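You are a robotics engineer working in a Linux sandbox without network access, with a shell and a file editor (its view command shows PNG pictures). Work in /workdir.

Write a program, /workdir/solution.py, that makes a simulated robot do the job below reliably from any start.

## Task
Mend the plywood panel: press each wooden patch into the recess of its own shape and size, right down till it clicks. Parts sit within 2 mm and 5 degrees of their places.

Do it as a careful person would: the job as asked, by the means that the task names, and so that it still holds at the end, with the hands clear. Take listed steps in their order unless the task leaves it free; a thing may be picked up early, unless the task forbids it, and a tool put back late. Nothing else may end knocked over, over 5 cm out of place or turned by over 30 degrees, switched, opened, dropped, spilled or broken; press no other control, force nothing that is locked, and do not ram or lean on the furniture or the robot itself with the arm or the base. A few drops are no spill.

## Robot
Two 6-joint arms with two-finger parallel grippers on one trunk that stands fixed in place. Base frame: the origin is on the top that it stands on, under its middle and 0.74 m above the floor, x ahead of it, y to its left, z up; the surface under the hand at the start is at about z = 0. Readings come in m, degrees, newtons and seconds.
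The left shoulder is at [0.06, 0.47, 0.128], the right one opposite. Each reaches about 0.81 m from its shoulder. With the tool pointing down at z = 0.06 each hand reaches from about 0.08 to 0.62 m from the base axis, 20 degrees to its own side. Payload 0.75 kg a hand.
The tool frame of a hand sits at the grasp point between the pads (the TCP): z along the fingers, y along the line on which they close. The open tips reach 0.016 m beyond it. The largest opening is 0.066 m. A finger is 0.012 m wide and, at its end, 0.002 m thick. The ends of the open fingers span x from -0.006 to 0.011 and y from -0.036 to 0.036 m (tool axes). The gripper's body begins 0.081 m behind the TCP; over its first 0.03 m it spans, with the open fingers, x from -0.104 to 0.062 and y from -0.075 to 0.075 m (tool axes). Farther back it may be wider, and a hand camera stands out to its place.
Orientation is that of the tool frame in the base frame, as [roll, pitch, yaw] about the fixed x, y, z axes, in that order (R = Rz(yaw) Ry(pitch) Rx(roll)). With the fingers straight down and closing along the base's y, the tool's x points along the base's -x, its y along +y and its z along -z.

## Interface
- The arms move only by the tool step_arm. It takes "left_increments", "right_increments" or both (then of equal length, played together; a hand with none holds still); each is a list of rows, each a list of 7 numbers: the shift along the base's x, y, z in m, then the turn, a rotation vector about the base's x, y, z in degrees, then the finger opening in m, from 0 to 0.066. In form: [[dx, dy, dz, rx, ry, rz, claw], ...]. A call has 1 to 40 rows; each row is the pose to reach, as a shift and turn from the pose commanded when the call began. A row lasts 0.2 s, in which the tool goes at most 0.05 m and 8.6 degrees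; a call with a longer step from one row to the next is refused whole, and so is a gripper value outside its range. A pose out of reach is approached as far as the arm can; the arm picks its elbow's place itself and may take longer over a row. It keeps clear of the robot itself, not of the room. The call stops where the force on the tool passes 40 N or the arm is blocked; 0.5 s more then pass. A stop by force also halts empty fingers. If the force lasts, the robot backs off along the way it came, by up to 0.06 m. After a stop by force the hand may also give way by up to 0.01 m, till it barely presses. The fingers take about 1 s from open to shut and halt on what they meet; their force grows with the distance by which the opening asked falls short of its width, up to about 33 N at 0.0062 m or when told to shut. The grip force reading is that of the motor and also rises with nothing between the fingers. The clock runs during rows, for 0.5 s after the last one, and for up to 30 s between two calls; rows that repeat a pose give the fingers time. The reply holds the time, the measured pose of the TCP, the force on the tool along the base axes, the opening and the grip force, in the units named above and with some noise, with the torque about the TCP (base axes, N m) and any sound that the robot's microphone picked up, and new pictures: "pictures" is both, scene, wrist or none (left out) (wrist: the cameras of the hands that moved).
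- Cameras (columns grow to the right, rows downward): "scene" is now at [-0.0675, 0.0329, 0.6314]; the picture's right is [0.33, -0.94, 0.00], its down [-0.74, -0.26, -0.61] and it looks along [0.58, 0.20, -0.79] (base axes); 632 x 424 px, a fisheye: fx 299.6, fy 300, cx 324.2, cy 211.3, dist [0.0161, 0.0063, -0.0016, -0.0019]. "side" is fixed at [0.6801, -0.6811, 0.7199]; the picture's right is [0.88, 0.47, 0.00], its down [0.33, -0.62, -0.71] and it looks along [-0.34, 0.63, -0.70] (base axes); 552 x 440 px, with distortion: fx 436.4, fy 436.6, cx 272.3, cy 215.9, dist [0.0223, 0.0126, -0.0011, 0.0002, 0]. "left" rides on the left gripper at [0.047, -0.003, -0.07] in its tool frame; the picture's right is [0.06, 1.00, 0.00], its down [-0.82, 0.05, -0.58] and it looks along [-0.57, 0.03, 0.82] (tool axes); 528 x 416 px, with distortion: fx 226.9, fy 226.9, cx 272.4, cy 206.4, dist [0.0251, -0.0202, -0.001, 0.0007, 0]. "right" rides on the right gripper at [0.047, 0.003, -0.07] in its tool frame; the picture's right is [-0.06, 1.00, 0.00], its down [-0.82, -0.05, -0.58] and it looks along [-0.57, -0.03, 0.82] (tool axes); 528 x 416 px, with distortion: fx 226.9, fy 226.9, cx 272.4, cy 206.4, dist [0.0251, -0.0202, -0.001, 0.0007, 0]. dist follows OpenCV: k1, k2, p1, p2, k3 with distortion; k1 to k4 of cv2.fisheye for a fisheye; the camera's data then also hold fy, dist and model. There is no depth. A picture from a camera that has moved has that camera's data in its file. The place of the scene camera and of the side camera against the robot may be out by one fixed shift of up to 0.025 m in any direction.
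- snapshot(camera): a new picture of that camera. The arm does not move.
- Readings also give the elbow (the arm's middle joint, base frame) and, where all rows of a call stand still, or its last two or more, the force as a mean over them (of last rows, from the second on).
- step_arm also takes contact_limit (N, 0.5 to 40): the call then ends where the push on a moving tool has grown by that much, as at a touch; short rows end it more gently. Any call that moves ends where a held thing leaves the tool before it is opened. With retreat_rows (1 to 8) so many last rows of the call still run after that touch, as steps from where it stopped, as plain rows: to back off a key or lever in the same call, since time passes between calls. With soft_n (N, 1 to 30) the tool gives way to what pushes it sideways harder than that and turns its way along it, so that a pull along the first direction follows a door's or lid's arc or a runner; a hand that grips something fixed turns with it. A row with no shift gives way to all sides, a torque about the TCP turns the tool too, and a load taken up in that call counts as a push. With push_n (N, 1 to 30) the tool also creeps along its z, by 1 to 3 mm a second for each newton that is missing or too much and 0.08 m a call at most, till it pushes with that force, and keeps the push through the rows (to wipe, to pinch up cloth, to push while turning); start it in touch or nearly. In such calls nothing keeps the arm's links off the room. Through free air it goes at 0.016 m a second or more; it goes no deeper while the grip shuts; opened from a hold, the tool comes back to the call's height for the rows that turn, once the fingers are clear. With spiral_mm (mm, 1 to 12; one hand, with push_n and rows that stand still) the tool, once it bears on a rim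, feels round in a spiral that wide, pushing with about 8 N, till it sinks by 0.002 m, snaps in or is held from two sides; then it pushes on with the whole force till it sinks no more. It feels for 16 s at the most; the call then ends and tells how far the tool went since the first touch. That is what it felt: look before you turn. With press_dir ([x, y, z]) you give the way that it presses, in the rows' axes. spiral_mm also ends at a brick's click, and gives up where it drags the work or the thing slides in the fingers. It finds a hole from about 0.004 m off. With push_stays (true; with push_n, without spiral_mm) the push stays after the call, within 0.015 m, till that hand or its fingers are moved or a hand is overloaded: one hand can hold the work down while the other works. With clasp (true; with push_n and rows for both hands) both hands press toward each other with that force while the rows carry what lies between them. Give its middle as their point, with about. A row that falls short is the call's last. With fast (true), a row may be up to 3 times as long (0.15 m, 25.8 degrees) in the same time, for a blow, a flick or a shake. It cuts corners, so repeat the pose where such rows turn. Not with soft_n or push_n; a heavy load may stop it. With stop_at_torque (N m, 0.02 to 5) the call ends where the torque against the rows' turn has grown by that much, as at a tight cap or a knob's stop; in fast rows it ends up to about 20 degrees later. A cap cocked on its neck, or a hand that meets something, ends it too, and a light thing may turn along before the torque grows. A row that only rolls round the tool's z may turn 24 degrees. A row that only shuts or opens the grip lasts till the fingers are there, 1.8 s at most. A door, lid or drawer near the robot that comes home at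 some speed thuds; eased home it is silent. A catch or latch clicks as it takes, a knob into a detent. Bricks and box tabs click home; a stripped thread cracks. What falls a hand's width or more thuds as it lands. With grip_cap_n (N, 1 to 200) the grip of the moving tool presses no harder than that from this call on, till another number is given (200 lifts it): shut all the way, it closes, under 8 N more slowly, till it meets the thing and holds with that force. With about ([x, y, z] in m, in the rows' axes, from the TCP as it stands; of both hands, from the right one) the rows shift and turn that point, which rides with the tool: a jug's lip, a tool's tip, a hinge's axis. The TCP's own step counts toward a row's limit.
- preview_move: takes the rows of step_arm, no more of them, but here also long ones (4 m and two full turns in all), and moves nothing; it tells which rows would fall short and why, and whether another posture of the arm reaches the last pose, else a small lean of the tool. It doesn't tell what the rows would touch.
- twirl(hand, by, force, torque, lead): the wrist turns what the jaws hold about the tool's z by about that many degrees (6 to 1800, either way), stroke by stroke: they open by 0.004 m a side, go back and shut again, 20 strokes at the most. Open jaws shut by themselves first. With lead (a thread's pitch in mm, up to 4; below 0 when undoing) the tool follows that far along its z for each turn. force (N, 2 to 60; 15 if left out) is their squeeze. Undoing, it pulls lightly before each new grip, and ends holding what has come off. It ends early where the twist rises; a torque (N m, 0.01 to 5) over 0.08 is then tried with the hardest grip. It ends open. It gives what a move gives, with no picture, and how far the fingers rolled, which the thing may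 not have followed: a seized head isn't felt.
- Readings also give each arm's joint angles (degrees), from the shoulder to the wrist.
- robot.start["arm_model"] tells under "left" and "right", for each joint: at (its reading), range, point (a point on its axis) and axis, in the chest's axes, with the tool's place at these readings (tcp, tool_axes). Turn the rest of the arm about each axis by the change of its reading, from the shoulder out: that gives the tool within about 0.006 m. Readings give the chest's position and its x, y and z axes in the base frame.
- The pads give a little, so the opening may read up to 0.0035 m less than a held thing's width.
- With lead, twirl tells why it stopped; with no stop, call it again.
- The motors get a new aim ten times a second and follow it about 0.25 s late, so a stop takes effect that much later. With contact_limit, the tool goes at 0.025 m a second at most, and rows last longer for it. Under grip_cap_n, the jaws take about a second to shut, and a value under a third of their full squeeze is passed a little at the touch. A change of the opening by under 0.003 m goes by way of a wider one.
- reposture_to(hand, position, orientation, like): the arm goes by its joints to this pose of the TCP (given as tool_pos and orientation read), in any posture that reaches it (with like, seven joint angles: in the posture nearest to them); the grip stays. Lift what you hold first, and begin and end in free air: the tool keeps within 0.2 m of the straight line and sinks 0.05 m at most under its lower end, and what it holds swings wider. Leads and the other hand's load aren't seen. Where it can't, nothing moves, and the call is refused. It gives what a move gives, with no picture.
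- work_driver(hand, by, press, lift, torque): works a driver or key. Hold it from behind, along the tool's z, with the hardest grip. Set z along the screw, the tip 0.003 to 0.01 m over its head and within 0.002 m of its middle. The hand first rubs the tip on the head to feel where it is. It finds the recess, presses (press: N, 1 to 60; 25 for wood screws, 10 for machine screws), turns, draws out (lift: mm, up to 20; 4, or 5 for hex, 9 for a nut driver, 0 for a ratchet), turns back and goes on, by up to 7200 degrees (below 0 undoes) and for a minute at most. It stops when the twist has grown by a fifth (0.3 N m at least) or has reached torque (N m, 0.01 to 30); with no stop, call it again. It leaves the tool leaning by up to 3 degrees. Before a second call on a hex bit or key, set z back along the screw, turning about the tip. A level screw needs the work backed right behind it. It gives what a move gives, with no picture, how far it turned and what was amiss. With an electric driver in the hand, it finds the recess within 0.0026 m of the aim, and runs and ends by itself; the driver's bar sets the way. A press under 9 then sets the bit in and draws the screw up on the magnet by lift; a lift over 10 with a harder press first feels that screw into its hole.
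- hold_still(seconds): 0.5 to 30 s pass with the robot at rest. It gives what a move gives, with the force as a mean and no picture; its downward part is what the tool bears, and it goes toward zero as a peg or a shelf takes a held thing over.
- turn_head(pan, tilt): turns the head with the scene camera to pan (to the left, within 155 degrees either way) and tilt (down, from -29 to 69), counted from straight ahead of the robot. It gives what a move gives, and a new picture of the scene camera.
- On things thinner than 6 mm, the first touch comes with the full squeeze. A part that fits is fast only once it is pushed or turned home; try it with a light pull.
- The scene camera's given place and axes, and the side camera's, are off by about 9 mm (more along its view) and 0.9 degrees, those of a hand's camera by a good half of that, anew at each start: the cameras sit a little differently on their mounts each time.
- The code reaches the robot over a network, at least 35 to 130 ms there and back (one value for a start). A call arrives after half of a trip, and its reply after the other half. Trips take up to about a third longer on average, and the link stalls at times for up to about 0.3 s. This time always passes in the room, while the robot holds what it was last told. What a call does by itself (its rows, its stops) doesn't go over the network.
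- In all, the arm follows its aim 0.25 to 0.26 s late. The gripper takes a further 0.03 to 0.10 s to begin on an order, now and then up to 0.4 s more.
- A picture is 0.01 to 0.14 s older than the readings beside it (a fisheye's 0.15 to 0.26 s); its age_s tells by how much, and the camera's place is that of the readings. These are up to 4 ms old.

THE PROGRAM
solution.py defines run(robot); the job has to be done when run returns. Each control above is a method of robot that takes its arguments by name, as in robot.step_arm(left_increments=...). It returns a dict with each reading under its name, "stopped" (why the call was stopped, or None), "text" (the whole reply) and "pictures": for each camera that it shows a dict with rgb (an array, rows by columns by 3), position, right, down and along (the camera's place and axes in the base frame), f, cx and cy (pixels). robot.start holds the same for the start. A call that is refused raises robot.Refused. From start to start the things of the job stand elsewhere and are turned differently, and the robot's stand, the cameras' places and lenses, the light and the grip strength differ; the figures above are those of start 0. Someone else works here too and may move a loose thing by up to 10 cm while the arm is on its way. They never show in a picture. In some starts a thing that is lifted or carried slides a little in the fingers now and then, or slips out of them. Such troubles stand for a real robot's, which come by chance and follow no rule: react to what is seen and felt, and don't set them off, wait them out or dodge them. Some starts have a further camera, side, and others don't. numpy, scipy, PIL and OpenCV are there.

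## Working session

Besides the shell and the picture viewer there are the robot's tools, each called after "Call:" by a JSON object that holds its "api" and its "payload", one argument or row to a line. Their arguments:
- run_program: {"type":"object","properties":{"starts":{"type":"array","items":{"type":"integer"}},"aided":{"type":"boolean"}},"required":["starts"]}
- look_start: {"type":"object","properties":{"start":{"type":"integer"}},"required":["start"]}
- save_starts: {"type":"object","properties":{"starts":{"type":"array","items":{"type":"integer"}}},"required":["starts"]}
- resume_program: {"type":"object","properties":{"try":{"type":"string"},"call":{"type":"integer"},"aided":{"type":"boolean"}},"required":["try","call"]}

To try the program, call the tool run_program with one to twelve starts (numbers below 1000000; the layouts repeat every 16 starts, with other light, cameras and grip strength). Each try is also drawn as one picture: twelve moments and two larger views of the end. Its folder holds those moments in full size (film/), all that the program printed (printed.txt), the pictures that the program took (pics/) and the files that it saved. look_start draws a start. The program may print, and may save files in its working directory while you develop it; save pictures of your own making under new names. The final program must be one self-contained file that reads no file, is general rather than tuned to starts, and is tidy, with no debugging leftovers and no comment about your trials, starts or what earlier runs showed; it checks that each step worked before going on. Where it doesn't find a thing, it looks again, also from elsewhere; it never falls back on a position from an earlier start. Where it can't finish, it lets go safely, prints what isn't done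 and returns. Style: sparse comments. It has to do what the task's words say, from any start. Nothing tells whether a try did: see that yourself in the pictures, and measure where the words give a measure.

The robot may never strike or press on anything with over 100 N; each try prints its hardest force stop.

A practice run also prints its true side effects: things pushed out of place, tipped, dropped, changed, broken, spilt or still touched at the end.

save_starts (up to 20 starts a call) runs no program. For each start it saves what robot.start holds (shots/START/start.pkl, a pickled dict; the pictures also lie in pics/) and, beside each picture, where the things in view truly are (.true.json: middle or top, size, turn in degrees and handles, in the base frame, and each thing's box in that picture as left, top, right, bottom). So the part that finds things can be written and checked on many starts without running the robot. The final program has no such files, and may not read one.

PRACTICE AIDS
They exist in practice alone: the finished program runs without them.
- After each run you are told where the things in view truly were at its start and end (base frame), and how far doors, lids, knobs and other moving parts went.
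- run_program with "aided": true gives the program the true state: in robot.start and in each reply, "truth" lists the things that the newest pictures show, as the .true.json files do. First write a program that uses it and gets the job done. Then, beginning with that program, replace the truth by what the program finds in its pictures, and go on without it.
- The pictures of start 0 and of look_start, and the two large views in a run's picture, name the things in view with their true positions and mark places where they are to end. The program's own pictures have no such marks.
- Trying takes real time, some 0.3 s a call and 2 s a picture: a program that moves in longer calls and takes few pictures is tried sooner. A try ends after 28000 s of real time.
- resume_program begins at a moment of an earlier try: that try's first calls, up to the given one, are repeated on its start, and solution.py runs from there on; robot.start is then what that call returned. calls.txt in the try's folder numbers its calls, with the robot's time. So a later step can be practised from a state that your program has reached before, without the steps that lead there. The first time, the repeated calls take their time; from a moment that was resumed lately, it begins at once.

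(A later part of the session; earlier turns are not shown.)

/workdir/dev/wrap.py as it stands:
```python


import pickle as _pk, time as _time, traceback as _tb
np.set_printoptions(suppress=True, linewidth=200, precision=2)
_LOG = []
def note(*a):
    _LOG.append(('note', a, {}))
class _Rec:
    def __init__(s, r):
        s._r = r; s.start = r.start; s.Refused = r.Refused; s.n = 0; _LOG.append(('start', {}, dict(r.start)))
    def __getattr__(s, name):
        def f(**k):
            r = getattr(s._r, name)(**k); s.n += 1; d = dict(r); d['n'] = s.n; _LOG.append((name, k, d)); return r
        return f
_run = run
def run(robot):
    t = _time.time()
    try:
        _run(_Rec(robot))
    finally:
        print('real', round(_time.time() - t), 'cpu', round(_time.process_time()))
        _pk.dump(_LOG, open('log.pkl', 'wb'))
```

```bash
cd /workdir/dev && ls -la . src && cat mk.sh && cat src/a_base.py src/b_view.py
```

```text
.:
total 172
drwxr-xr-x 3 agent agent  4096 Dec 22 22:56 .
drwxr-xr-x 7 agent agent  4096 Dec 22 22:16 ..
-rw-r--r-- 1 agent agent   560 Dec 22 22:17 M.npy
-rw-r--r-- 1 agent agent  4388 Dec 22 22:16 ba0.py
-rw-r--r-- 1 agent agent  1713 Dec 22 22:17 ba1.py
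-rw-r--r-- 1 agent agent  1600 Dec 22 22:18 cal0.py
-rw-r--r-- 1 agent agent 14483 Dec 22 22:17 cams.pkl
-rw-r--r-- 1 agent agent 14483 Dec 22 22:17 cams2.pkl
-rw-r--r-- 1 agent agent  1589 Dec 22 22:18 fr0.py
-rw-r--r-- 1 agent agent   575 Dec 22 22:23 fr1.py
-rw-r--r-- 1 agent agent  1602 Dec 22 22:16 geo0.py
-rw-r--r-- 1 agent agent  2322 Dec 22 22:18 head.py
-rw-r--r-- 1 agent agent  2131 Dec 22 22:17 kin0.py
-rw-r--r-- 1 agent agent   691 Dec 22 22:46 lay2.py
-rw-r--r-- 1 agent agent   197 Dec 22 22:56 mk.sh
-rw-r--r-- 1 agent agent  1494 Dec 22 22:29 sag.py
-rw-r--r-- 1 agent agent   875 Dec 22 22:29 sag2.py
-rw-r--r-- 1 agent agent   357 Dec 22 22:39 sh1.py
-rw-r--r-- 1 agent agent   349 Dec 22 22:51 sh2.py
drwxr-xr-x 2 agent agent  4096 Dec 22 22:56 src
-rw-r--r-- 1 agent agent   982 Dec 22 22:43 t_close.py
-rw-r--r-- 1 agent agent  1084 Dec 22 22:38 t_col.py
-rw-r--r-- 1 agent agent  1382 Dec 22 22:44 t_edge.py
-rw-r--r-- 1 agent agent   639 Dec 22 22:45 t_fing.py
-rw-r--r-- 1 agent agent   434 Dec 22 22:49 t_log.py
-rw-r--r-- 1 agent agent   632 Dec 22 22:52 t_off.py
-rw-r--r-- 1 agent agent  1211 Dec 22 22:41 t_panel.py
-rw-r--r-- 1 agent agent  1507 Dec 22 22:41 t_patch.py
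-rw-r--r-- 1 agent agent   571 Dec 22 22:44 t_z.py
-rw-r--r-- 1 agent agent   952 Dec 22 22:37 util.py
-rw-r--r-- 1 agent agent   730 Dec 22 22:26 wrap.py
-rw-r--r-- 1 agent agent  3268 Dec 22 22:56 wrap2.py
-rw-r--r-- 1 agent agent  5330 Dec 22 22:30 x1.py
-rw-r--r-- 1 agent agent  2043 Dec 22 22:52 x2.py
-rw-r--r-- 1 agent agent  1209 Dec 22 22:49 x3.py

src:
total 76
drwxr-xr-x 2 agent agent  4096 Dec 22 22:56 .
drwxr-xr-x 3 agent agent  4096 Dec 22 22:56 ..
-rw-r--r-- 1 agent agent  5915 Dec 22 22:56 a_base.py
-rw-r--r-- 1 agent agent  3758 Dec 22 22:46 b_view.py
-rw-r--r-- 1 agent agent  7029 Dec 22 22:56 c_panel.py
-rw-r--r-- 1 agent agent  6645 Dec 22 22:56 d_patch.py
-rw-r--r-- 1 agent agent 12455 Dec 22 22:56 e_arm.py
-rw-r--r-- 1 agent agent  6061 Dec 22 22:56 f_plan.py
-rw-r--r-- 1 agent agent 13577 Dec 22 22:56 g_job.py
cd /workdir/dev
if [ "$1" = final ]; then cat src/[a-g]_*.py > ../solution.py; else cat src/[a-g]_*.py wrap.py wrap2.py > ../solution.py; fi
cd ..; python3 -c "import solution"; rm -rf __pycache__
"""Mend the plywood panel: press every patch into its own recess till it clicks.

The panel is the measuring standard: its edges and recesses place the head camera and
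calibrate both arms. Places are in metres, with the table top at z = 0.
"""
from dataclasses import dataclass
from functools import lru_cache
from itertools import product

import cv2
import numpy as np
from scipy.optimize import linear_sum_assignment
from scipy.spatial.transform import Rotation

PANEL_SIZE = (0.46, 0.24)
PANEL_TOP = 0.018
THICKNESS = 0.015
RECESS_DEPTH = 0.006
CHAMFER = 0.001
RIM_GAP = 0.0011
TABLE_MIDDLE, TABLE_EXTENT = (0.37, 0.0), (0.42, 0.64)
TIP_REACH = 0.016
WIDE_OPEN = 0.066
GLARE = 0.4  # pixels by which a bright face spreads over its dark border
UP = np.array([0.0, 0.0, 1.0])
DEG = np.pi / 180


# ---------------------------------------------------------------- geometry

def turn(vector):
    return cv2.Rodrigues(np.array(vector, float))[0]


def turn_vector(matrix):
    return Rotation.from_matrix(matrix[:3, :3]).as_rotvec()


def frame(position=(0, 0, 0), vector=(0, 0, 0)):
    pose = np.eye(4)
    pose[:3, :3], pose[:3, 3] = turn(vector), position
    return pose


def flat(x, y, z, yaw=0.0):
    return frame((x, y, z), (0, 0, yaw))


def raised(pose, height):
    return frame(UP * height) @ pose


def nudged(pose, change):
    """The pose shifted by change[:3] and turned about its own origin by change[3:6]."""
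    moved = pose.copy()
    moved[:3, :3] = turn(change[3:6]) @ pose[:3, :3]
    moved[:3, 3] += change[:3]
    return moved


def difference(goal, pose):
    return np.r_[goal[:3, 3] - pose[:3, 3], turn_vector(goal[:3, :3] @ pose[:3, :3].T)]


def carry(pose, points):
    return points @ pose[:3, :3].T + pose[:3, 3]


def local(pose, points):
    return (points - pose[:3, 3]) @ pose[:3, :3]


def yaw_of(pose):
    return np.arctan2(pose[1, 0], pose[0, 0])


def bearing(vector):
    return np.arctan2(vector[1], vector[0])


def heading(angle):
    return np.array([np.cos(angle), np.sin(angle)])


def wrapped(angle, period=2 * np.pi):
    return (angle + period / 2) % period - period / 2


def unit(vectors):
    return vectors / (np.linalg.norm(vectors, axis=-1, keepdims=True) + 1e-12)


def at_height(points, z):
    return np.concatenate([points, np.full(points.shape[:-1] + (1,), z)], -1)


def robust_fit(errors, start, spread, scale, rounds=3):
    """Gauss-Newton with Cauchy weights and a zero-mean prior; gives values and information."""
    values, spread = np.array(start, float), np.array(spread, float)
    for _ in range(rounds):
        now = errors(values)
        slope = np.array([errors(values + step) - now for step in np.diag(spread * 1e-3)]).T * 1e3
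        weight = 1 / (scale ** 2 + now ** 2)
        information = slope.T @ (slope * weight[:, None])
        pull = slope.T @ (weight * now) + values / spread
        values = values - spread * np.linalg.solve(information + np.eye(len(values)), pull)
    return values, information / np.outer(spread, spread)


@dataclass(frozen=True)
class Shape:
    name: str
    kind: str
    length: float
    width: float

    def corners(self):
        """The outline, counter-clockwise, with the long axis along x."""
        a, b = self.length / 2, self.width / 2
        if self.kind == "round":
            half = a * heading(np.arange(16) * np.pi / 16).T
        elif self.kind == "boat":
            radius = (a * a + b * b) / (2 * b)
            arc = np.arcsin(a / radius) * np.linspace(1, -1, 7)[:-1]
            half = np.c_[radius * np.sin(arc), radius * np.cos(arc) - radius + b]
        elif self.kind == "butterfly":
            half = np.array([[a, -b], [a, b], [0, b / 2]])
        else:
            half = np.array([[a, -b], [a, b]])
        return np.r_[half, -half]

    @lru_cache(maxsize=None)
    def rim(self, count):
        """About so many points along the outline, with their outward normals."""
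        corners = self.corners()
        sides = np.roll(corners, -1, 0) - corners
        lengths = np.linalg.norm(sides, axis=1)
        shares = np.maximum(1, np.round(count * lengths / lengths.sum())).astype(int)
        along = np.concatenate([(np.arange(n) + 1) / (n + 1) for n in shares])
        sides = np.repeat(sides, shares, 0)
        points = np.repeat(corners, shares, 0) + sides * along[:, None]
        return at_height(points, 0.0), at_height(unit(sides[:, ::-1] * [1, -1]), 0.0)

    def body(self, pose):
        return carry(pose, np.vstack([at_height(self.corners(), z * THICKNESS) for z in (-0.5, 0.5)]))

    def gap(self, pose, points):
        """The least distance of these points from the outline, seen from above; negative inside."""
        outline = np.float32(carry(pose, at_height(self.corners(), 0.0))[:, :2] * 1000)
        return min((-cv2.pointPolygonTest(outline, spot, True) / 1000
                    for spot in (points[:, :2] * 1000).tolist()), default=1.0)

    def moments(self):
        return blob_moments(self.corners())[2]


BOARD = Shape("panel", "rectangle", *PANEL_SIZE)
SHAPES = (
    Shape("large boat", "boat", 0.096, 0.038),
    Shape("medium boat", "boat", 0.079, 0.032),
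    Shape("small boat", "boat", 0.063, 0.026),
    Shape("tiny boat", "boat", 0.048, 0.021),
    Shape("large butterfly", "butterfly", 0.074, 0.040),
    Shape("small butterfly", "butterfly", 0.054, 0.030),
    Shape("large round", "round", 0.040, 0.040),
    Shape("medium round", "round", 0.030, 0.030),
    Shape("small round", "round", 0.020, 0.020),
)


def blob_moments(polygon):
    """Centre, direction of the long axis, and the spreads along and across it."""
    m = cv2.moments(np.float32(polygon * 1000))
    spreads, axes = np.linalg.eigh(np.array([[m["mu20"], m["mu11"]], [m["mu11"], m["mu02"]]]))
    centre = np.array([m["m10"], m["m01"]]) / m["m00"]
    return centre / 1000, bearing(axes[:, 1]), np.sqrt(abs(spreads[::-1]) / m["m00"]) / 1000


# ---------------------------------------------------------------- pictures

def disc(radius):
    return cv2.getStructuringElement(cv2.MORPH_ELLIPSE, (2 * radius + 1, 2 * radius + 1))


def sample(image, pixels, method=cv2.INTER_LINEAR):
    pixels = np.float32(np.clip(pixels, -1e4, 1e4))
    return cv2.remap(image, pixels[..., 0], pixels[..., 1], method, borderMode=cv2.BORDER_REPLICATE)


class View:
    """One picture, its lens and the best known pose of its camera."""

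    def __init__(self, picture):
        self.rgb = cv2.GaussianBlur(np.float32(picture["rgb"]), (0, 0), 0.7)
        axes = np.array([picture["right"], picture["down"], picture["along"]], float).T
        self.pose = frame(picture["position"], turn_vector(axes))
        self.focal = np.array([picture["f"], picture.get("fy", picture["f"])], float)
        self.centre = np.array([picture["cx"], picture["cy"]], float)
        self.dist = np.r_[picture.get("dist", ()), np.zeros(5)][:5]
        self.fisheye = picture.get("model") == "fisheye"
        self.soft = cv2.GaussianBlur(self.rgb, (0, 0), 1.2)
        red, green, blue = cv2.split(np.log(self.rgb + 4))
        self.warmth = red - (green + blue) / 2
        self.hidden = np.ones(self.warmth.shape, np.uint8)
        self.hidden[3:-3, 3:-3] = 0

    def hide(self, points):
        """Leave out of account all that lies behind the convex body with these corners."""
        hull = [cv2.convexHull(np.int32(self.project(points)))]
        cv2.fillPoly(self.hidden, hull, 1)
        cv2.polylines(self.hidden, hull, True, 1, 7)

    def project(self, points, pose=None):
        seen = local(self.pose if pose is None else pose, points)
        depth = np.maximum(seen[..., 2], 1e-3)
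        x, y = seen[..., 0] / depth, seen[..., 1] / depth
        square, k = x * x + y * y + 1e-12, self.dist
        if self.fisheye:
            angle = np.arctan(np.sqrt(square))
            gain = angle * np.polyval([k[3], k[2], k[1], k[0], 1], angle ** 2) / np.sqrt(square)
            u, v = x * gain, y * gain
        else:
            capped = np.minimum(square, 2.6)
            gain = 1 + capped * (k[0] + capped * (k[1] + capped * k[4]))
            u = x * gain + 2 * k[2] * x * y + k[3] * (square + 2 * x * x)
            v = y * gain + 2 * k[3] * x * y + k[2] * (square + 2 * y * y)
        return np.stack([u, v], -1) * self.focal + self.centre

    def shows(self, points):
        return sample(self.hidden, self.project(points)[None], cv2.INTER_NEAREST)[0] == 0

    def crossings(self, points, normals, axis=UP):
        """The pixels of outline points and the outline's outward direction at each."""
        pixels = self.project(points)
        along = unit(self.project(points + 1e-4 * np.cross(axis, normals)) - pixels)
        across = along[:, ::-1] * [1, -1]
        outward = self.project(points + 1e-4 * normals) - pixels
        return pixels, across * np.sign(np.sum(across * outward, 1, keepdims=True))


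def peaks(steps, strength, allowed):
    """Sub-pixel place and height of the highest allowed local maximum in each row."""
    before, middle, after = strength[:, :-2], strength[:, 1:-1], strength[:, 2:]
    score = middle * allowed[:, 1:-1] * (middle >= before) * (middle >= after)
    best = np.arange(len(score)), score.argmax(1)
    bend = np.minimum(before[best] - 2 * middle[best] + after[best], -1e-6)
    shift = np.clip((before[best] - after[best]) / bend / 2, -1, 1)
    return steps[1:-1][best[1]] + shift * (steps[1] - steps[0]), score[best]


def misfit(view, points, edges, pose=None):
    """Pixel distances of model points from the edges found for them."""
    found, pixels, across = edges
    return np.sum((view.project(points[found], pose) - pixels[found]) * across[found], 1)
```

```bash
cd /workdir/dev && cat src/c_panel.py src/d_patch.py
```

```text
# ---------------------------------------------------------------- the panel

class Panel:
    """The panel's place, its recesses, and camera poses measured against them."""

    def __init__(self, pose):
        self.pose = pose
        self.recesses = {}
        self.filled = set()

    @classmethod
    def find(cls, view):
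        """Map the panel from a picture that shows all of it; None if that fails."""
        cell = 0.002
        grid = np.stack(np.meshgrid(np.arange(0, 0.85, cell), np.arange(-0.65, 0.65, cell)), -1)

        def from_above():
            return sample(view.rgb, view.project(at_height(grid, PANEL_TOP)))

        def outlines(mask):
            mask = cv2.morphologyEx(np.uint8(mask), cv2.MORPH_OPEN, disc(2))
            found = cv2.findContours(mask, cv2.RETR_EXTERNAL, cv2.CHAIN_APPROX_NONE)[0]
            return [line[:, 0] * cell + grid[0, 0] for line in found if cv2.contourArea(line) > 20]

        light = from_above() @ [0.7, 0.6, -0.3]
        boxes = []
        for level in np.linspace(np.median(light), np.percentile(light, 96), 7)[2:-1]:
            for line in outlines(light > level):
                centre, sides, angle = cv2.minAreaRect(np.float32(line))
                yaw = angle * DEG + (np.pi / 2 if sides[0] < sides[1] else 0)
                boxes.append((abs(np.sort(sides)[::-1] - PANEL_SIZE).max(), centre, yaw))
        if not boxes or min(boxes)[0] > 0.05:
            return None
        _, centre, yaw = min(boxes)
        panel = cls(flat(*centre, PANEL_TOP, yaw))
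        panel.align(view, (8, 5, 3, 2), 0.015, 0.4 * DEG)

        green = from_above()[..., 1]
        on_board = local(panel.pose, at_height(grid, 0.0))[..., :2]
        inside = (abs(on_board) < np.array(PANEL_SIZE) / 2 - 0.007).all(-1)
        face = cv2.morphologyEx(cv2.medianBlur(green, 5), cv2.MORPH_CLOSE, disc(16))
        shade = green / (face + 1)
        level = 0.45 * np.percentile(shade[inside], 4) + 0.55 * np.median(shade[inside])
        blobs = [blob_moments(line) for line in outlines(inside & (shade < level))]
        if len(blobs) < len(SHAPES):
            return None
        cost = np.array([[np.sum(np.log(blob[2] / shape.moments()) ** 2) for blob in blobs]
                         for shape in SHAPES])
        for row, column in zip(*linear_sum_assignment(cost)):
            if cost[row, column] > 0.1:
                return None
            centre, yaw, _ = blobs[column]
            panel.recesses[SHAPES[row]] = flat(*centre, PANEL_TOP, yaw)
        panel.refine([view], 0.1 * DEG)
        return panel

    def model(self, changes=None):
        """Points on the borders of the bright face, with normals that point off it."""
        points, normals = BOARD.rim(240)
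        parts = [(carry(self.pose, points), normals @ self.pose[:3, :3].T)]
        for index, (shape, pose) in enumerate(self.recesses.items()):
            if shape not in self.filled:
                pose = pose if changes is None else pose @ changes[index]
                points, normals = shape.rim(48)
                parts.append((carry(pose, points + RIM_GAP * normals), -normals @ pose[:3, :3].T))
        return [np.vstack(column) for column in zip(*parts)]

    @staticmethod
    def edges(view, points, normals, span):
        pixels, across = view.crossings(points, normals)
        steps = np.arange(-span - 3.5, span + 3.6, 0.5)
        lines = pixels[:, None] + across[:, None] * steps[:, None]
        red, green, blue = cv2.split(sample(view.rgb, lines, cv2.INTER_CUBIC))
        wood = (red > green) & (green > blue) & (green > 0.4 * np.percentile(green, 95))
        allowed = wood[:, :-12] & (green[:, 12:] < 0.88 * green[:, :-12])
        allowed &= sample(view.hidden, lines, cv2.INTER_NEAREST)[:, 6:-6] == 0
        place, height = peaks(steps[6:-6], green[:, 5:-7] - green[:, 7:-5], allowed)
        return height > 4, pixels + across * place[:, None], across

    def align(self, view, spans, shift, twist, start=(0, 0, 0)):
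        """Correct the view's pose; gives the points that agree, their share, the information."""
        points, normals = self.model()
        guess, change = view.pose, np.r_[0, 0, 0, start, 0]
        for span in spans:
            view.pose = nudged(guess, change)
            edges = self.edges(view, points, normals, span)

            def errors(values):
                return misfit(view, points, edges, nudged(guess, values)) + GLARE + values[6]

            change, information = robust_fit(errors, change, [shift] * 3 + [twist] * 3 + [0.1], span / 5)
        view.pose = nudged(guess, change)
        agreeing = int(np.sum(abs(errors(change)) < 0.8))
        return agreeing, agreeing / max(view.shows(points).sum(), 1), information[:6, :6]

    def locate(self, view):
        """Like align, for a camera whose pose is only roughly known."""
        guess, tries = view.pose, []
        for lean in sorted(product((0, -4, 4, -8, 8), repeat=2), key=np.linalg.norm):
            view.pose = guess
            result = self.align(view, (24, 18, 12, 6, 3, 2), 0.02, 4 * DEG, np.r_[lean, 0] * DEG)
            tries.append((result, view.pose))
            if result[0] > 150 and result[1] > 0.75:
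                break
        result, view.pose = max(tries, key=lambda entry: entry[0][0] * entry[0][1])
        return result

    def refine(self, views, twist=DEG):
        """Adjust the recesses and the poses of these views to one another."""
        count = 3 * len(self.recesses)
        spread = [0.002, 0.002, 2 * DEG] * len(self.recesses)
        spread += ([0.004] * 3 + [twist] * 3 + [0.1]) * len(views)

        def split(values):
            changes = [flat(x, y, 0, yaw) for x, y, yaw in values[:count].reshape(-1, 3)]
            return changes, values[count:].reshape(-1, 7)

        for span in (3, 2):
            found = [self.edges(view, *self.model(), span) for view in views]

            def errors(values):
                changes, moves = split(values)
                points = self.model(changes)[0]
                return np.concatenate([
                    misfit(view, points, edges, nudged(view.pose, move)) + GLARE + move[6]
                    for view, edges, move in zip(views, found, moves)])

            changes, moves = split(robust_fit(errors, np.zeros(len(spread)), spread, span / 6)[0])
            for shape, change in zip(self.recesses, changes):
                self.recesses[shape] = self.recesses[shape] @ change
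            for view, move in zip(views, moves):
                view.pose = nudged(view.pose, move)

    def seat(self, shape):
        """The pose of a patch's middle when it is home."""
        return raised(self.recesses[shape], THICKNESS / 2 - RECESS_DEPTH)

    def distance(self, spots):
        """How far these places lie outside the panel's outline; negative inside."""
        excess = abs(local(self.pose, at_height(spots, 0.0))[..., :2]) - np.array(PANEL_SIZE) / 2
        return np.linalg.norm(np.maximum(excess, 0), axis=-1) + np.minimum(excess.max(-1), 0)


# ---------------------------------------------------------------- the patches

@dataclass
class Sighting:
    """Where a patch's middle was seen, and the share of its outline that bears this out."""
    shape: Shape
    pose: np.ndarray
    support: float

    @property
    def spot(self):
        return self.pose[:2, 3]


# How freely a fit may shift and turn a patch, in the patch's own axes.
LYING = (0.004, 0.004, 0.0007, 0.3 * DEG, 0.3 * DEG, 10 * DEG)
TILTED = (0.005, 0.005, 0.005, 10 * DEG, 10 * DEG, 10 * DEG)
HELD = (0.003, 0.0005, 0.0002, 0.2 * DEG, 0.3 * DEG, 6 * DEG)
SLID = (0.004, 0.0005, 0.003, 0.5 * DEG, 8 * DEG, 6 * DEG)


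def silhouette(view, shape, pose):
    """The outline the camera sees, in the patch's axes: the lower edge where a side shows."""
    points, normals = shape.rim(64)
    upper, lower = points + UP * (THICKNESS - CHAMFER) / 2, points - UP * (THICKNESS / 2 - CHAMFER)
    pixels, across = view.crossings(carry(pose, upper), normals @ pose[:3, :3].T, pose[:3, 2])
    side = np.sum((view.project(carry(pose, lower)) - pixels) * across, 1, keepdims=True)
    return np.where(side > 3, lower, upper), normals


def patch_edges(view, shape, pose, points, normals, span):
    """Where the colour leaves the shades of the patch's own face, on lines across its outline."""
    face = carry(pose, 0.5 * shape.rim(64)[0] + UP * THICKNESS / 2)
    shown = view.shows(face)
    colour = np.median(sample(view.rgb, view.project(face[shown] if shown.any() else face)[None])[0], 0)
    pixels, across = view.crossings(carry(pose, points), normals @ pose[:3, :3].T, pose[:3, 2])
    steps = np.arange(-span - 4.5, span + 4.6, 0.5)
    lines = pixels[:, None] + across[:, None] * steps[:, None]
    rgb = sample(view.soft, lines, cv2.INTER_CUBIC) / (np.linalg.norm(colour) + 1)
    shade = np.clip(rgb @ unit(colour), 0.35, 1.25)
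    foreign = np.linalg.norm(rgb - shade[..., None] * unit(colour), axis=2)
    contrast = np.linalg.norm(rgb[:, 10:-6] - rgb[:, 6:-10], axis=2)
    strength = np.where(points[:, 2:] > 0, contrast, foreign[:, 11:-5] - foreign[:, 5:-11])
    place, height = peaks(steps[8:-8], strength, foreign[:, :-16] < 0.8 * foreign[:, 16:])
    light = rgb.sum(2) + 0.01
    place += GLARE * np.tanh(2 * np.log(light[:, -1] / light[:, 0]))
    return (height > 0.03) & view.shows(carry(pose, points)), pixels + across * place[:, None], across


def trace(view, shape, pose, freedom, slack=0.003):
    """Fit a patch to the picture, from a pose that may be out by slack."""
    change = np.zeros(6)
    reach = slack * view.focal[0] / np.linalg.norm(pose[:3, 3] - view.pose[:3, 3])
    for span in np.geomspace(max(reach, 2.5), 2, 4).round():
        now = pose @ frame(change[:3], change[3:])
        points, normals = silhouette(view, shape, now)
        edges = patch_edges(view, shape, now, points, normals, span)

        def errors(values):
            return misfit(view, carry(pose @ frame(values[:3], values[3:]), points), edges)

        change = robust_fit(errors, change, freedom, span / 2, 2)[0]
    agreement = np.sum(np.exp(-0.5 * (errors(change) / (0.4 + 0.1 * reach * 0.003 / slack)) ** 2))
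    trace.res = errors(change)
    pose = pose @ frame(change[:3], change[3:])
    return Sighting(shape, pose, agreement / np.where(view.shows(carry(pose, points)), 1, 0.4).sum())


CELL = 0.002


@lru_cache(maxsize=None)
def stencils(shape):
    """For a range of turns: the patch's footprint, with a negative border round it."""
    half, made = int(shape.length / 2 / CELL) + 6, []
    for yaw in [0] if shape.kind == "round" else np.arange(0, 180, 10) * DEG:
        corners = carry(flat(0, 0, 0, yaw), at_height(shape.corners(), 0.0))[:, :2] / CELL
        fine = np.zeros((8 * half + 4,) * 2, np.float32)
        cv2.fillPoly(fine, [np.int32(np.round(4 * (corners + half) + 1.5))], 1)
        inside = cv2.resize(fine, None, fx=0.25, fy=0.25, interpolation=cv2.INTER_AREA)
        border = cv2.dilate(inside, disc(2)) - inside
        made.append((yaw, 0.65 * inside / inside.sum() - 0.35 * border / border.sum()))
    return made


def wood_map(view, panel, grid):
    """From -1 to 1, how much warmer than its ground each place looks, and that ground's height."""
    on_panel = panel.distance(grid) < 0
    ground = np.where(on_panel, PANEL_TOP, 0.0)
    pixels = [view.project(np.dstack([grid, ground + z])) for z in (CHAMFER, THICKNESS)]
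    warmth = np.minimum(*[np.where(sample(view.hidden, p, cv2.INTER_NEAREST), 9, sample(view.warmth, p))
                          for p in pixels])
    window = np.ones((27, 27), np.uint8)
    excess = warmth - cv2.morphologyEx(cv2.medianBlur(warmth, 5), cv2.MORPH_OPEN, window)
    evidence = np.float32(np.clip(2 * excess / np.where(on_panel, 0.14, 0.3) - 2, -1, 1) * (warmth < 9))
    for shape, recess in panel.recesses.items():
        corners = carry(recess, at_height(shape.corners(), 0.0))[:, :2]
        cv2.fillPoly(evidence, [np.int32(np.round((corners - grid[0, 0]) / CELL))], 0)
    return evidence, ground


def find_patches(view, panel, shapes, middle=TABLE_MIDDLE, extent=TABLE_EXTENT):
    """The best sighting of each of these shapes within extent of a place on the table."""
    low, high = np.subtract(middle, extent), np.add(middle, extent)
    grid = np.stack(np.meshgrid(np.arange(low[0], high[0], CELL), np.arange(low[1], high[1], CELL)), -1)
    evidence, ground = wood_map(view, panel, grid)
    blobs = cv2.connectedComponentsWithStats(cv2.morphologyEx(np.uint8(evidence > 0), cv2.MORPH_OPEN, disc(2)))[2]
    sightings = []
    for (left, top, width, height, _), shape in product(blobs[1:], shapes):
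        window = np.s_[max(top - 8, 0):top + height + 8, max(left - 8, 0):left + width + 8]
        yaws, kernels = zip(*stencils(shape))
        match = np.array([cv2.filter2D(evidence[window], -1, kernel, borderType=cv2.BORDER_REPLICATE)
                          for kernel in kernels])
        best, row, column = np.unravel_index(match.argmax(), match.shape)
        if match.max() > 0.45:
            pose = flat(*grid[window][row, column], ground[window][row, column] + THICKNESS / 2, yaws[best])
            sightings.append(trace(view, shape, pose, LYING))
            sightings[-1].match = match.max()
    found = {}
    for sighting in sorted(sightings, key=lambda entry: -entry.support):
        apart = all(np.linalg.norm(sighting.spot - other.spot) > (sighting.shape.width + other.shape.width) / 2.5
                    for other in found.values())
        if sighting.support > 0.4 and apart:
            found.setdefault(sighting.shape, sighting)
    find_patches.all = sightings
    return found
```

```bash
cd /workdir/dev && cat src/e_arm.py src/f_plan.py
```

```text
# ---------------------------------------------------------------- the arms

class Setback(Exception):
    """A step did not work."""


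def hand_pose(position, yaw, lean=0.0):
    """Fingertip pose whose camera looks toward yaw; the tips lean that way by lean."""
    return flat(*position, yaw) @ frame(vector=(0, np.pi - lean, 0))


def backed(tip, distance):
    return tip @ frame(-UP * distance)


class Arm:
    """One arm. Poses are those of the middle of its fingertips, in the panel's world."""

    JOINTS = [0, 1, 3, 4, 5, 6]
    PLAY = np.array([0.15, 0.05, 0.4, 0.15, 0.22, 0.2]) * DEG
    SHOULDER_DRAG = 5.0 * DEG  # per metre of reach, when lifting
    # Calibration: joint zeros, then shift and turn of the camera's mount and of the arm's foot.
    SPREAD = np.r_[[3 * DEG] * 6, [0.006] * 3, [0.6 * DEG] * 3,
                   0.03, 0.03, 0.001, 0.2 * DEG, 0.2 * DEG, DEG]
    FINGER = np.array([[7, 0, 0], [-6, 0, 0], [7, 3, 0], [20, 3, -60], [20, 50, -60],
                       [-11, 0, -90], [-11, 100, -80]]) / 1000

    def __init__(self, robot, side):
        self.robot, self.side, start = robot, side, robot.start
        model = start["arm_model"][side]
        chest = frame(start["chest position"], turn_vector(np.array(start["chest axes"]).T))
        self.zero = np.radians(model["at"])[self.JOINTS]
        self.limits = np.radians(model["range"])[self.JOINTS]
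        self.axes = unit(np.array(model["axis"])[self.JOINTS]) @ chest[:3, :3].T
        self.pivots = carry(chest, np.array(model["point"])[self.JOINTS])
        self.tool = chest @ frame(model["tcp"], turn_vector(np.array(model["tool_axes"]).T))
        self.wrist = local(self.tool, self.pivots[4])
        self.span = np.linalg.norm(self.pivots[[1, 4]] - self.pivots[2], axis=1).sum()
        self.calibration = np.zeros(len(self.SPREAD))
        self.sightings = []
        self.claw = WIDE_OPEN
        self.clicked = False
        self.read(start)
        self.goal, self.lead = self.angles, np.mean(self.play(self.angles), 0)
        picture = start["pictures"].get(side) or robot.snapshot(camera=side)["pictures"][side]
        self.given_mount = np.linalg.inv(self.tip()) @ View(picture).pose

    def chain(self, angles):
        """The uncalibrated tool pose at these joint angles, and its Jacobian."""
        pose, axes, pivots = np.eye(4), [], []
        for axis, pivot, angle in zip(self.axes, self.pivots, angles - self.zero):
            axes.append(pose[:3, :3] @ axis)
            pivots.append(carry(pose, pivot))
            link = frame(vector=axis * angle)
            link[:3, 3] = pivot - link[:3, :3] @ pivot
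            pose = pose @ link
        pose = pose @ self.tool
        return pose, np.c_[np.cross(axes, pose[:3, 3] - pivots), axes].T

    def invert(self, pose, angles):
        for _ in range(20):
            reached, jacobian = self.chain(angles)
            miss = difference(pose, reached)
            if abs(miss).max() < 1e-5:
                return angles
            step = np.linalg.solve(jacobian.T @ jacobian + 1e-7 * np.eye(6), jacobian.T @ miss)
            angles = angles + step / max(1, abs(step).max() / 0.5)
        return None

    def foot(self, calibration=None):
        calibration = self.calibration if calibration is None else calibration
        return nudged(frame(self.pivots[0]), calibration[12:]) @ frame(-self.pivots[0])

    def mount(self, calibration=None):
        calibration = self.calibration if calibration is None else calibration
        return nudged(self.given_mount, calibration[6:12])

    def tip(self, angles=None, calibration=None):
        calibration = self.calibration if calibration is None else calibration
        tool = self.chain((self.angles if angles is None else angles) + calibration[:6])[0]
        return self.foot(calibration) @ tool @ frame(UP * TIP_REACH)

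    @property
    def shoulder(self):
        return carry(self.foot(), self.pivots[1])[:2]

    @property
    def holding(self):
        return self.claw == 0 and self.opening > 0.008

    def reach(self, spots):
        return np.linalg.norm(spots - self.shoulder, axis=-1)

    def solve(self, tip, seed=None):
        """Joint readings that put the fingertips at this pose; None if there are none."""
        pose = np.linalg.inv(self.foot()) @ tip @ frame(-UP * TIP_REACH)
        wrist = carry(pose, self.wrist)
        if np.linalg.norm(wrist - self.pivots[1]) > self.span:
            return None
        if seed is None:
            swing = wrapped(bearing(wrist - self.pivots[0]) - bearing(self.pivots[4] - self.pivots[0]))
            seed = np.r_[self.zero[0] + swing * self.axes[0, 2], np.radians([20, 80, 0, 80, 0])]
            seed[5] = yaw_of(np.linalg.inv(self.chain(seed)[0]) @ pose) * (self.axes[5] @ self.tool[:3, 2])
        angles = self.invert(pose, seed)
        return None if angles is None else angles - self.calibration[:6]

    def posture(self, tip, bend=28 * DEG):
        """Like solve, but only where every joint keeps room to spare."""
        angles = self.solve(tip)
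        if angles is None or angles[2] < bend or angles[4] < 12 * DEG:
            return None
        room = np.minimum(angles - self.limits[:, 0], self.limits[:, 1] - angles)
        return angles if (room > np.radians([5, 3, 5, 5, 5, 10])).all() else None

    def learn(self, angles, camera, information):
        """Add a measured camera pose and fit the calibration anew."""
        scatter = 4 * np.linalg.inv(information + 100 * np.eye(6))
        scatter += np.diag([0.0003] * 3 + [0.07 * DEG] * 3) ** 2
        self.sightings.append((angles, camera, np.linalg.cholesky(np.linalg.inv(scatter)).T))

        def errors(values):
            mount = self.mount(values)
            return np.concatenate([weight @ difference(self.tip(joints, values) @ mount, seen)
                                   for joints, seen, weight in self.sightings])

        for scale in (30, 1.5):
            self.calibration = robust_fit(errors, self.calibration, self.SPREAD * scale / 1.5, scale, 2)[0]

    def read(self, reply):
        self.reply = reply
        angles = np.radians(reply[self.side + "_joint angles"])[self.JOINTS]
        attitude = Rotation.from_euler("xyz", reply[self.side + "_orientation"], degrees=True)
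        finer = self.invert(frame(reply[self.side + "_tool_pos"], attitude.as_rotvec()), angles)
        self.angles = angles if finer is None else (angles + finer) / 2
        self.opening = reply[self.side + "_opening"]
        self.clicked |= any(sound in str(reply.get("heard")) for sound in ("snap", "click"))

    def look(self):
        self.step([[0] * 6 + [self.claw]], pictures="wrist")
        view = View(self.reply["pictures"][self.side])
        view.pose = self.tip() @ self.mount()
        for side in (1, -1):
            view.hide(carry(self.tip(), (self.FINGER + [0, self.opening / 2, 0]) * [1, side, 1]))
        return view

    def step(self, rows, **options):
        """Send rows, with halfway rows put in where one would be too long."""
        sent, last = [], np.r_[np.zeros(6), self.claw]
        for row in np.array(rows, float):
            stride = np.linalg.norm((row - last)[:6].reshape(2, 3), axis=1) / [0.049, 8.5]
            sent += np.linspace(last, row, int(stride.max()) + 2)[1:].tolist()
            last = row
        self.read(self.robot.step_arm(**{self.side + "_increments": sent[:40]}, **options))

    def play(self, angles):
        """How far each joint's aim must lead it to drive it backward and forward."""
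        lever = np.linalg.norm((carry(self.chain(angles)[0], self.wrist) - self.pivots[1])[:2])
        backward = -self.PLAY.copy()
        backward[1] = -self.SHOULDER_DRAG * lever
        return backward, self.PLAY

    def aims(self, path):
        """What the motors must aim at for the joints to pass through these angles."""
        lead, aims = self.lead, []
        for last, angles in zip([self.goal] + path, path):
            backward, forward = self.play(angles)
            lead = np.where(abs(angles - last) > 0.04 * DEG, np.where(angles > last, forward, backward), lead)
            aims.append(angles + lead)
        return aims

    def rows(self, aims):
        origin = self.chain(self.goal + self.lead)[0]
        shifts = [difference(self.chain(aim)[0], origin) for aim in aims]
        return [np.r_[shift[:3], shift[3:] / DEG, self.claw].tolist() for shift in shifts]

    def follow(self, path, pressing=False):
        """Run through joint angles. When pressing, the goal stays beyond what stops the hand."""
        for first in range(0, len(path), 26):
            part = path[first:first + 26]
            aims = self.aims(part + part[-1:])
            self.step(self.rows(aims))
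            if pressing and not self.reply["stopped"]:
                self.goal, self.lead = part[-1], aims[-1] - part[-1]
                continue
            self.goal, self.lead = self.angles, np.clip(aims[-1] - self.angles, *self.play(self.angles))
            if self.reply["stopped"]:
                raise Setback(self.reply["stopped"])

    def relax(self):
        """Stop pressing, and stay in place."""
        aim = self.angles + np.mean(self.play(self.angles), 0)
        self.step(self.rows([aim]))
        self.goal, self.lead = self.angles, aim - self.angles

    def route(self, start, goal, pace):
        """Joint angles row by row from start to goal, with the tips' height changing evenly."""
        low, high = self.tip(start)[2, 3], self.tip(goal)[2, 3]
        shares, points, poses = np.linspace(0, 1, 2 + int(abs(goal - start).max() / 0.1)), [], []
        for share in shares:
            angles = start + share * (goal - start)
            pose = self.tip(angles)
            pose[2, 3] = low + share * (high - low)
            level = self.solve(pose, angles)
            points.append(angles if level is None else level)
            poses.append(self.tip(points[-1]))
        steps = np.array([difference(b, a) for a, b in zip(poses, poses[1:])]).reshape(-1, 2, 3)
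        rows = np.r_[0, np.cumsum((np.linalg.norm(steps, axis=2) / [pace, 6 * DEG]).max(1) + 1e-9)]
        times = np.linspace(0, rows[-1], int(rows[-1]) + 2)[1:]
        return list(np.array([np.interp(times, rows, joint) for joint in np.transpose(points)]).T)

    def path(self, tips, pace):
        path = [self.goal]
        for tip in tips:
            angles = self.solve(tip)
            if angles is None:
                raise Setback("a pose is out of reach")
            path += self.route(path[-1], angles, pace)
        return path[1:]

    def go(self, *tips, pace=0.025, pressing=False):
        self.follow(self.path(tips, pace), pressing)

    def clears_robot(self, tip):
        """Whether the hand can come in to this pose without meeting its own foot or the trunk."""
        if self.reach(tip[:2, 3]) > 0.25 and np.linalg.norm(tip[:2, 3] - self.foot()[:2, 3]) > 0.2:
            return True
        path = self.path([backed(tip, 0.07)], 0.05)[::-3][::-1] + [self.solve(backed(tip, d)) for d in (0.03, 0)]
        preview = self.robot.preview_move(**{self.side + "_increments": self.rows(self.aims(path))})
        return self.side + " hand would fall short" not in preview

    def settle(self, tip, across=0.0005, height=0.001, tries=8):
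        """Work the tips onto a nearby pose, using the wrist for the last millimetres."""
        for _ in range(tries):
            now = self.tip()
            miss = difference(tip, now)
            sideways = np.linalg.norm(miss[:2])
            if sideways < across and abs(miss[2]) < height and (abs(miss[3:]) < np.radians([1.5, 1.5, 0.5])).all():
                return True
            if sideways > 0.003 or abs(miss[2]) > 0.005 or abs(miss[3:5]).max() > 1.5 * DEG:
                joints, goals = list(range(6)), list(range(6))
            elif abs(miss[2]) > 0.8 * height:
                joints, goals = [1, 3, 4, 5], [0, 1, 2, 5]
            else:
                joints, goals = [3, 4, 5], [0, 1, 5]
            slope = np.array([difference(self.tip(self.angles + 1e-4 * one), now) for one in np.eye(6)]).T * 1e4
            change = np.zeros(6)
            change[joints] = np.linalg.solve(slope[np.ix_(goals, joints)], miss[goals])
            self.follow(self.route(self.angles, self.angles + change, 0.01))
        return False

    def grip(self, opening):
        self.claw = opening
        self.step([[0] * 6 + [opening]])




# ---------------------------------------------------------------- choosing poses

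HOVER = 0.07
CARRY_HEIGHT = 0.05
LEANS = np.radians([0, 10, -10, 20, -20, 30, -30, 38, -36, 46])
FINGER_END = np.array([[x, y * (0.003 + 0.4 * z), -z] for z in (0, 0.007, 0.015, 0.025, 0.04)
                       for x in (-0.0065, 0, 0.007 + 0.2 * z) for y in (0, 1)])
GRIPPER_BODY = np.array([[x, y * half, -0.097] for x, half in ((0.062, 0.075), (-0.104, 0.03)) for y in (-1, 0, 1)])


def hand_points(tip, opening):
    fingers = [(FINGER_END + [0, opening / 2, 0]) * [1, side, 1] for side in (1, -1)]
    return carry(tip, np.vstack(fingers + [GRIPPER_BODY]))


def grasp_pose(patch, yaw, lean):
    """Fingertips round a patch's middle; an upright hand leaves the part that sinks in free."""
    height = (RECESS_DEPTH + 0.0015 if abs(lean) < 25 * DEG else 0.004) + 0.0065 * abs(np.sin(lean))
    ahead = (THICKNESS - height) / 2 * np.tan(lean) * heading(yaw)
    return hand_pose(patch[:3, 3] + np.r_[ahead, height - THICKNESS / 2], yaw, lean)


class Bench:
    """What lies where, and the hand poses that suit it. A grip is a patch's pose in the hand."""

    def __init__(self, panel, arms):
        self.panel, self.arms = panel, arms
        self.loose = {}

    def owner(self, shape):
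        return min(self.arms, key=lambda arm: arm.reach(self.panel.seat(shape)[:2, 3]))

    def clearance(self, points):
        """How far these points stay from the sides of the panel and the patches."""
        things = [(shape, self.panel.seat(shape)) for shape in self.panel.filled] + list(self.loose.items())
        gaps = [shape.gap(pose, points[points[:, 2] < pose[2, 3] + THICKNESS / 2 + 0.003])
                for shape, pose in things if np.linalg.norm(points[0] - pose[:3, 3]) < 0.2]
        beside = points[points[:, 2] < PANEL_TOP + 0.001]
        return min(gaps + [BOARD.gap(self.panel.pose, beside) / 3])  # cleats stand round the panel

    def seating(self, arm, shape, grip, bend=30 * DEG):
        """The pose in which this arm best lays the held patch into its recess, or None."""
        if arm is not self.owner(shape):
            bend += 12 * DEG
        options = []
        for angle in np.arange(0, 360, 20 if shape.kind == "round" else 180):
            seat = self.panel.seat(shape) @ flat(0, 0, 0, angle * DEG)
            angles = arm.posture(seat @ np.linalg.inv(grip), bend)
            if angles is not None:
                options.append((abs(angles[5]) + 3 * abs(angles[3]), seat))
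        return min(options, key=lambda option: option[0])[1] if options else None

    def grasps(self, arm, shape):
        """Fingertip poses for a loose patch, with their costs: square and upright is best."""
        patch = self.loose[shape]
        outward, reach = bearing(patch[:2, 3] - arm.shoulder), arm.reach(patch[:2, 3])
        axis = outward if shape.kind == "round" else yaw_of(patch)
        for lean in LEANS:
            grip = np.linalg.inv(grasp_pose(np.eye(4), 0, lean))
            direct = abs(lean) < 25 * DEG and self.seating(arm, shape, grip, 42 * DEG) is not None
            for angle in np.arange(0, 360, 10) * DEG:
                skew = 0 if shape.kind == "round" else abs(wrapped(angle, np.pi))
                swivel = wrapped(axis + angle - outward)
                cramped = 0.135 + 0.045 * (abs(np.sin(swivel)) + np.sin(lean) * np.cos(swivel)) - reach
                cost = (abs(lean) + 1.5 * skew + 0.05 * abs(swivel)) / (10 * DEG) + 400 * max(cramped, 0)
                if skew > DEG or not direct:
                    cost += 3 if arm is self.owner(shape) else 1.5
                yield cost, grasp_pose(patch, axis + angle, lean)

    def grasp(self, shape):
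        """The arm, fingertip pose and opening with which to take a loose patch."""
        spot, owner = self.loose[shape][:2, 3], self.owner(shape)
        openings = np.arange(WIDE_OPEN, shape.width + 0.004, -0.004)[::-1]
        for arm in sorted(self.arms, key=lambda arm: (max(arm.reach(spot), 0.56), arm is not owner)):
            for _, tip in sorted(self.grasps(arm, shape), key=lambda option: option[0]):
                if arm.posture(tip) is None or arm.posture(backed(tip, HOVER)) is None:
                    continue
                room = [min(self.clearance(hand_points(tip, opening)), 0.008) for opening in openings]
                if max(room) > 0.002 and arm.clears_robot(tip):
                    return arm, tip, openings[np.argmax(room)]
        raise Setback("no hand can get at it")

    def resting(self, arm, shape, grip):
        """A free place on the table for the held patch, as handy as can be for its owner."""
        owner, here = self.owner(shape), arm.tip()[:2, 3]
        spots = np.array(list(product(np.arange(0.07, 0.62, 0.015), np.arange(-0.5, 0.5, 0.02))))
        spots = spots[(self.panel.distance(spots) > shape.width / 2 + 0.027) & (arm.reach(spots) > 0.22)]
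        for other, pose in self.loose.items():
            spots = spots[np.linalg.norm(spots - pose[:2, 3], axis=1) > (shape.length + other.length) / 2 + 0.025]
        trunk = np.linalg.norm(spots - arm.foot()[:2, 3], axis=1)
        costs = (np.maximum(abs(owner.reach(spots) - 0.37) - 0.13, 0) + np.maximum(arm.reach(spots) - 0.52, 0)
                 + 2 * np.maximum(0.135 - trunk, 0) + 0.3 * np.maximum(0.07 - self.panel.distance(spots), 0)
                 + 0.05 * np.linalg.norm(spots - here, axis=1))
        for spot in spots[np.argsort(costs)]:
            for angle in np.radians([0, 180, 20, 160, -20, 200]):
                pose = flat(*spot, THICKNESS / 2, bearing(spot - arm.shoulder) + angle)
                tip = pose @ np.linalg.inv(grip)
                if (arm.posture(tip, 36 * DEG) is not None and arm.posture(backed(tip, HOVER)) is not None
                        and self.clearance(shape.body(pose)) > 0.0085
                        and self.clearance(hand_points(tip, arm.opening + 0.012)) > 0.003 and arm.clears_robot(tip)):
                    return pose
        raise Setback("there is no free place for it")
```

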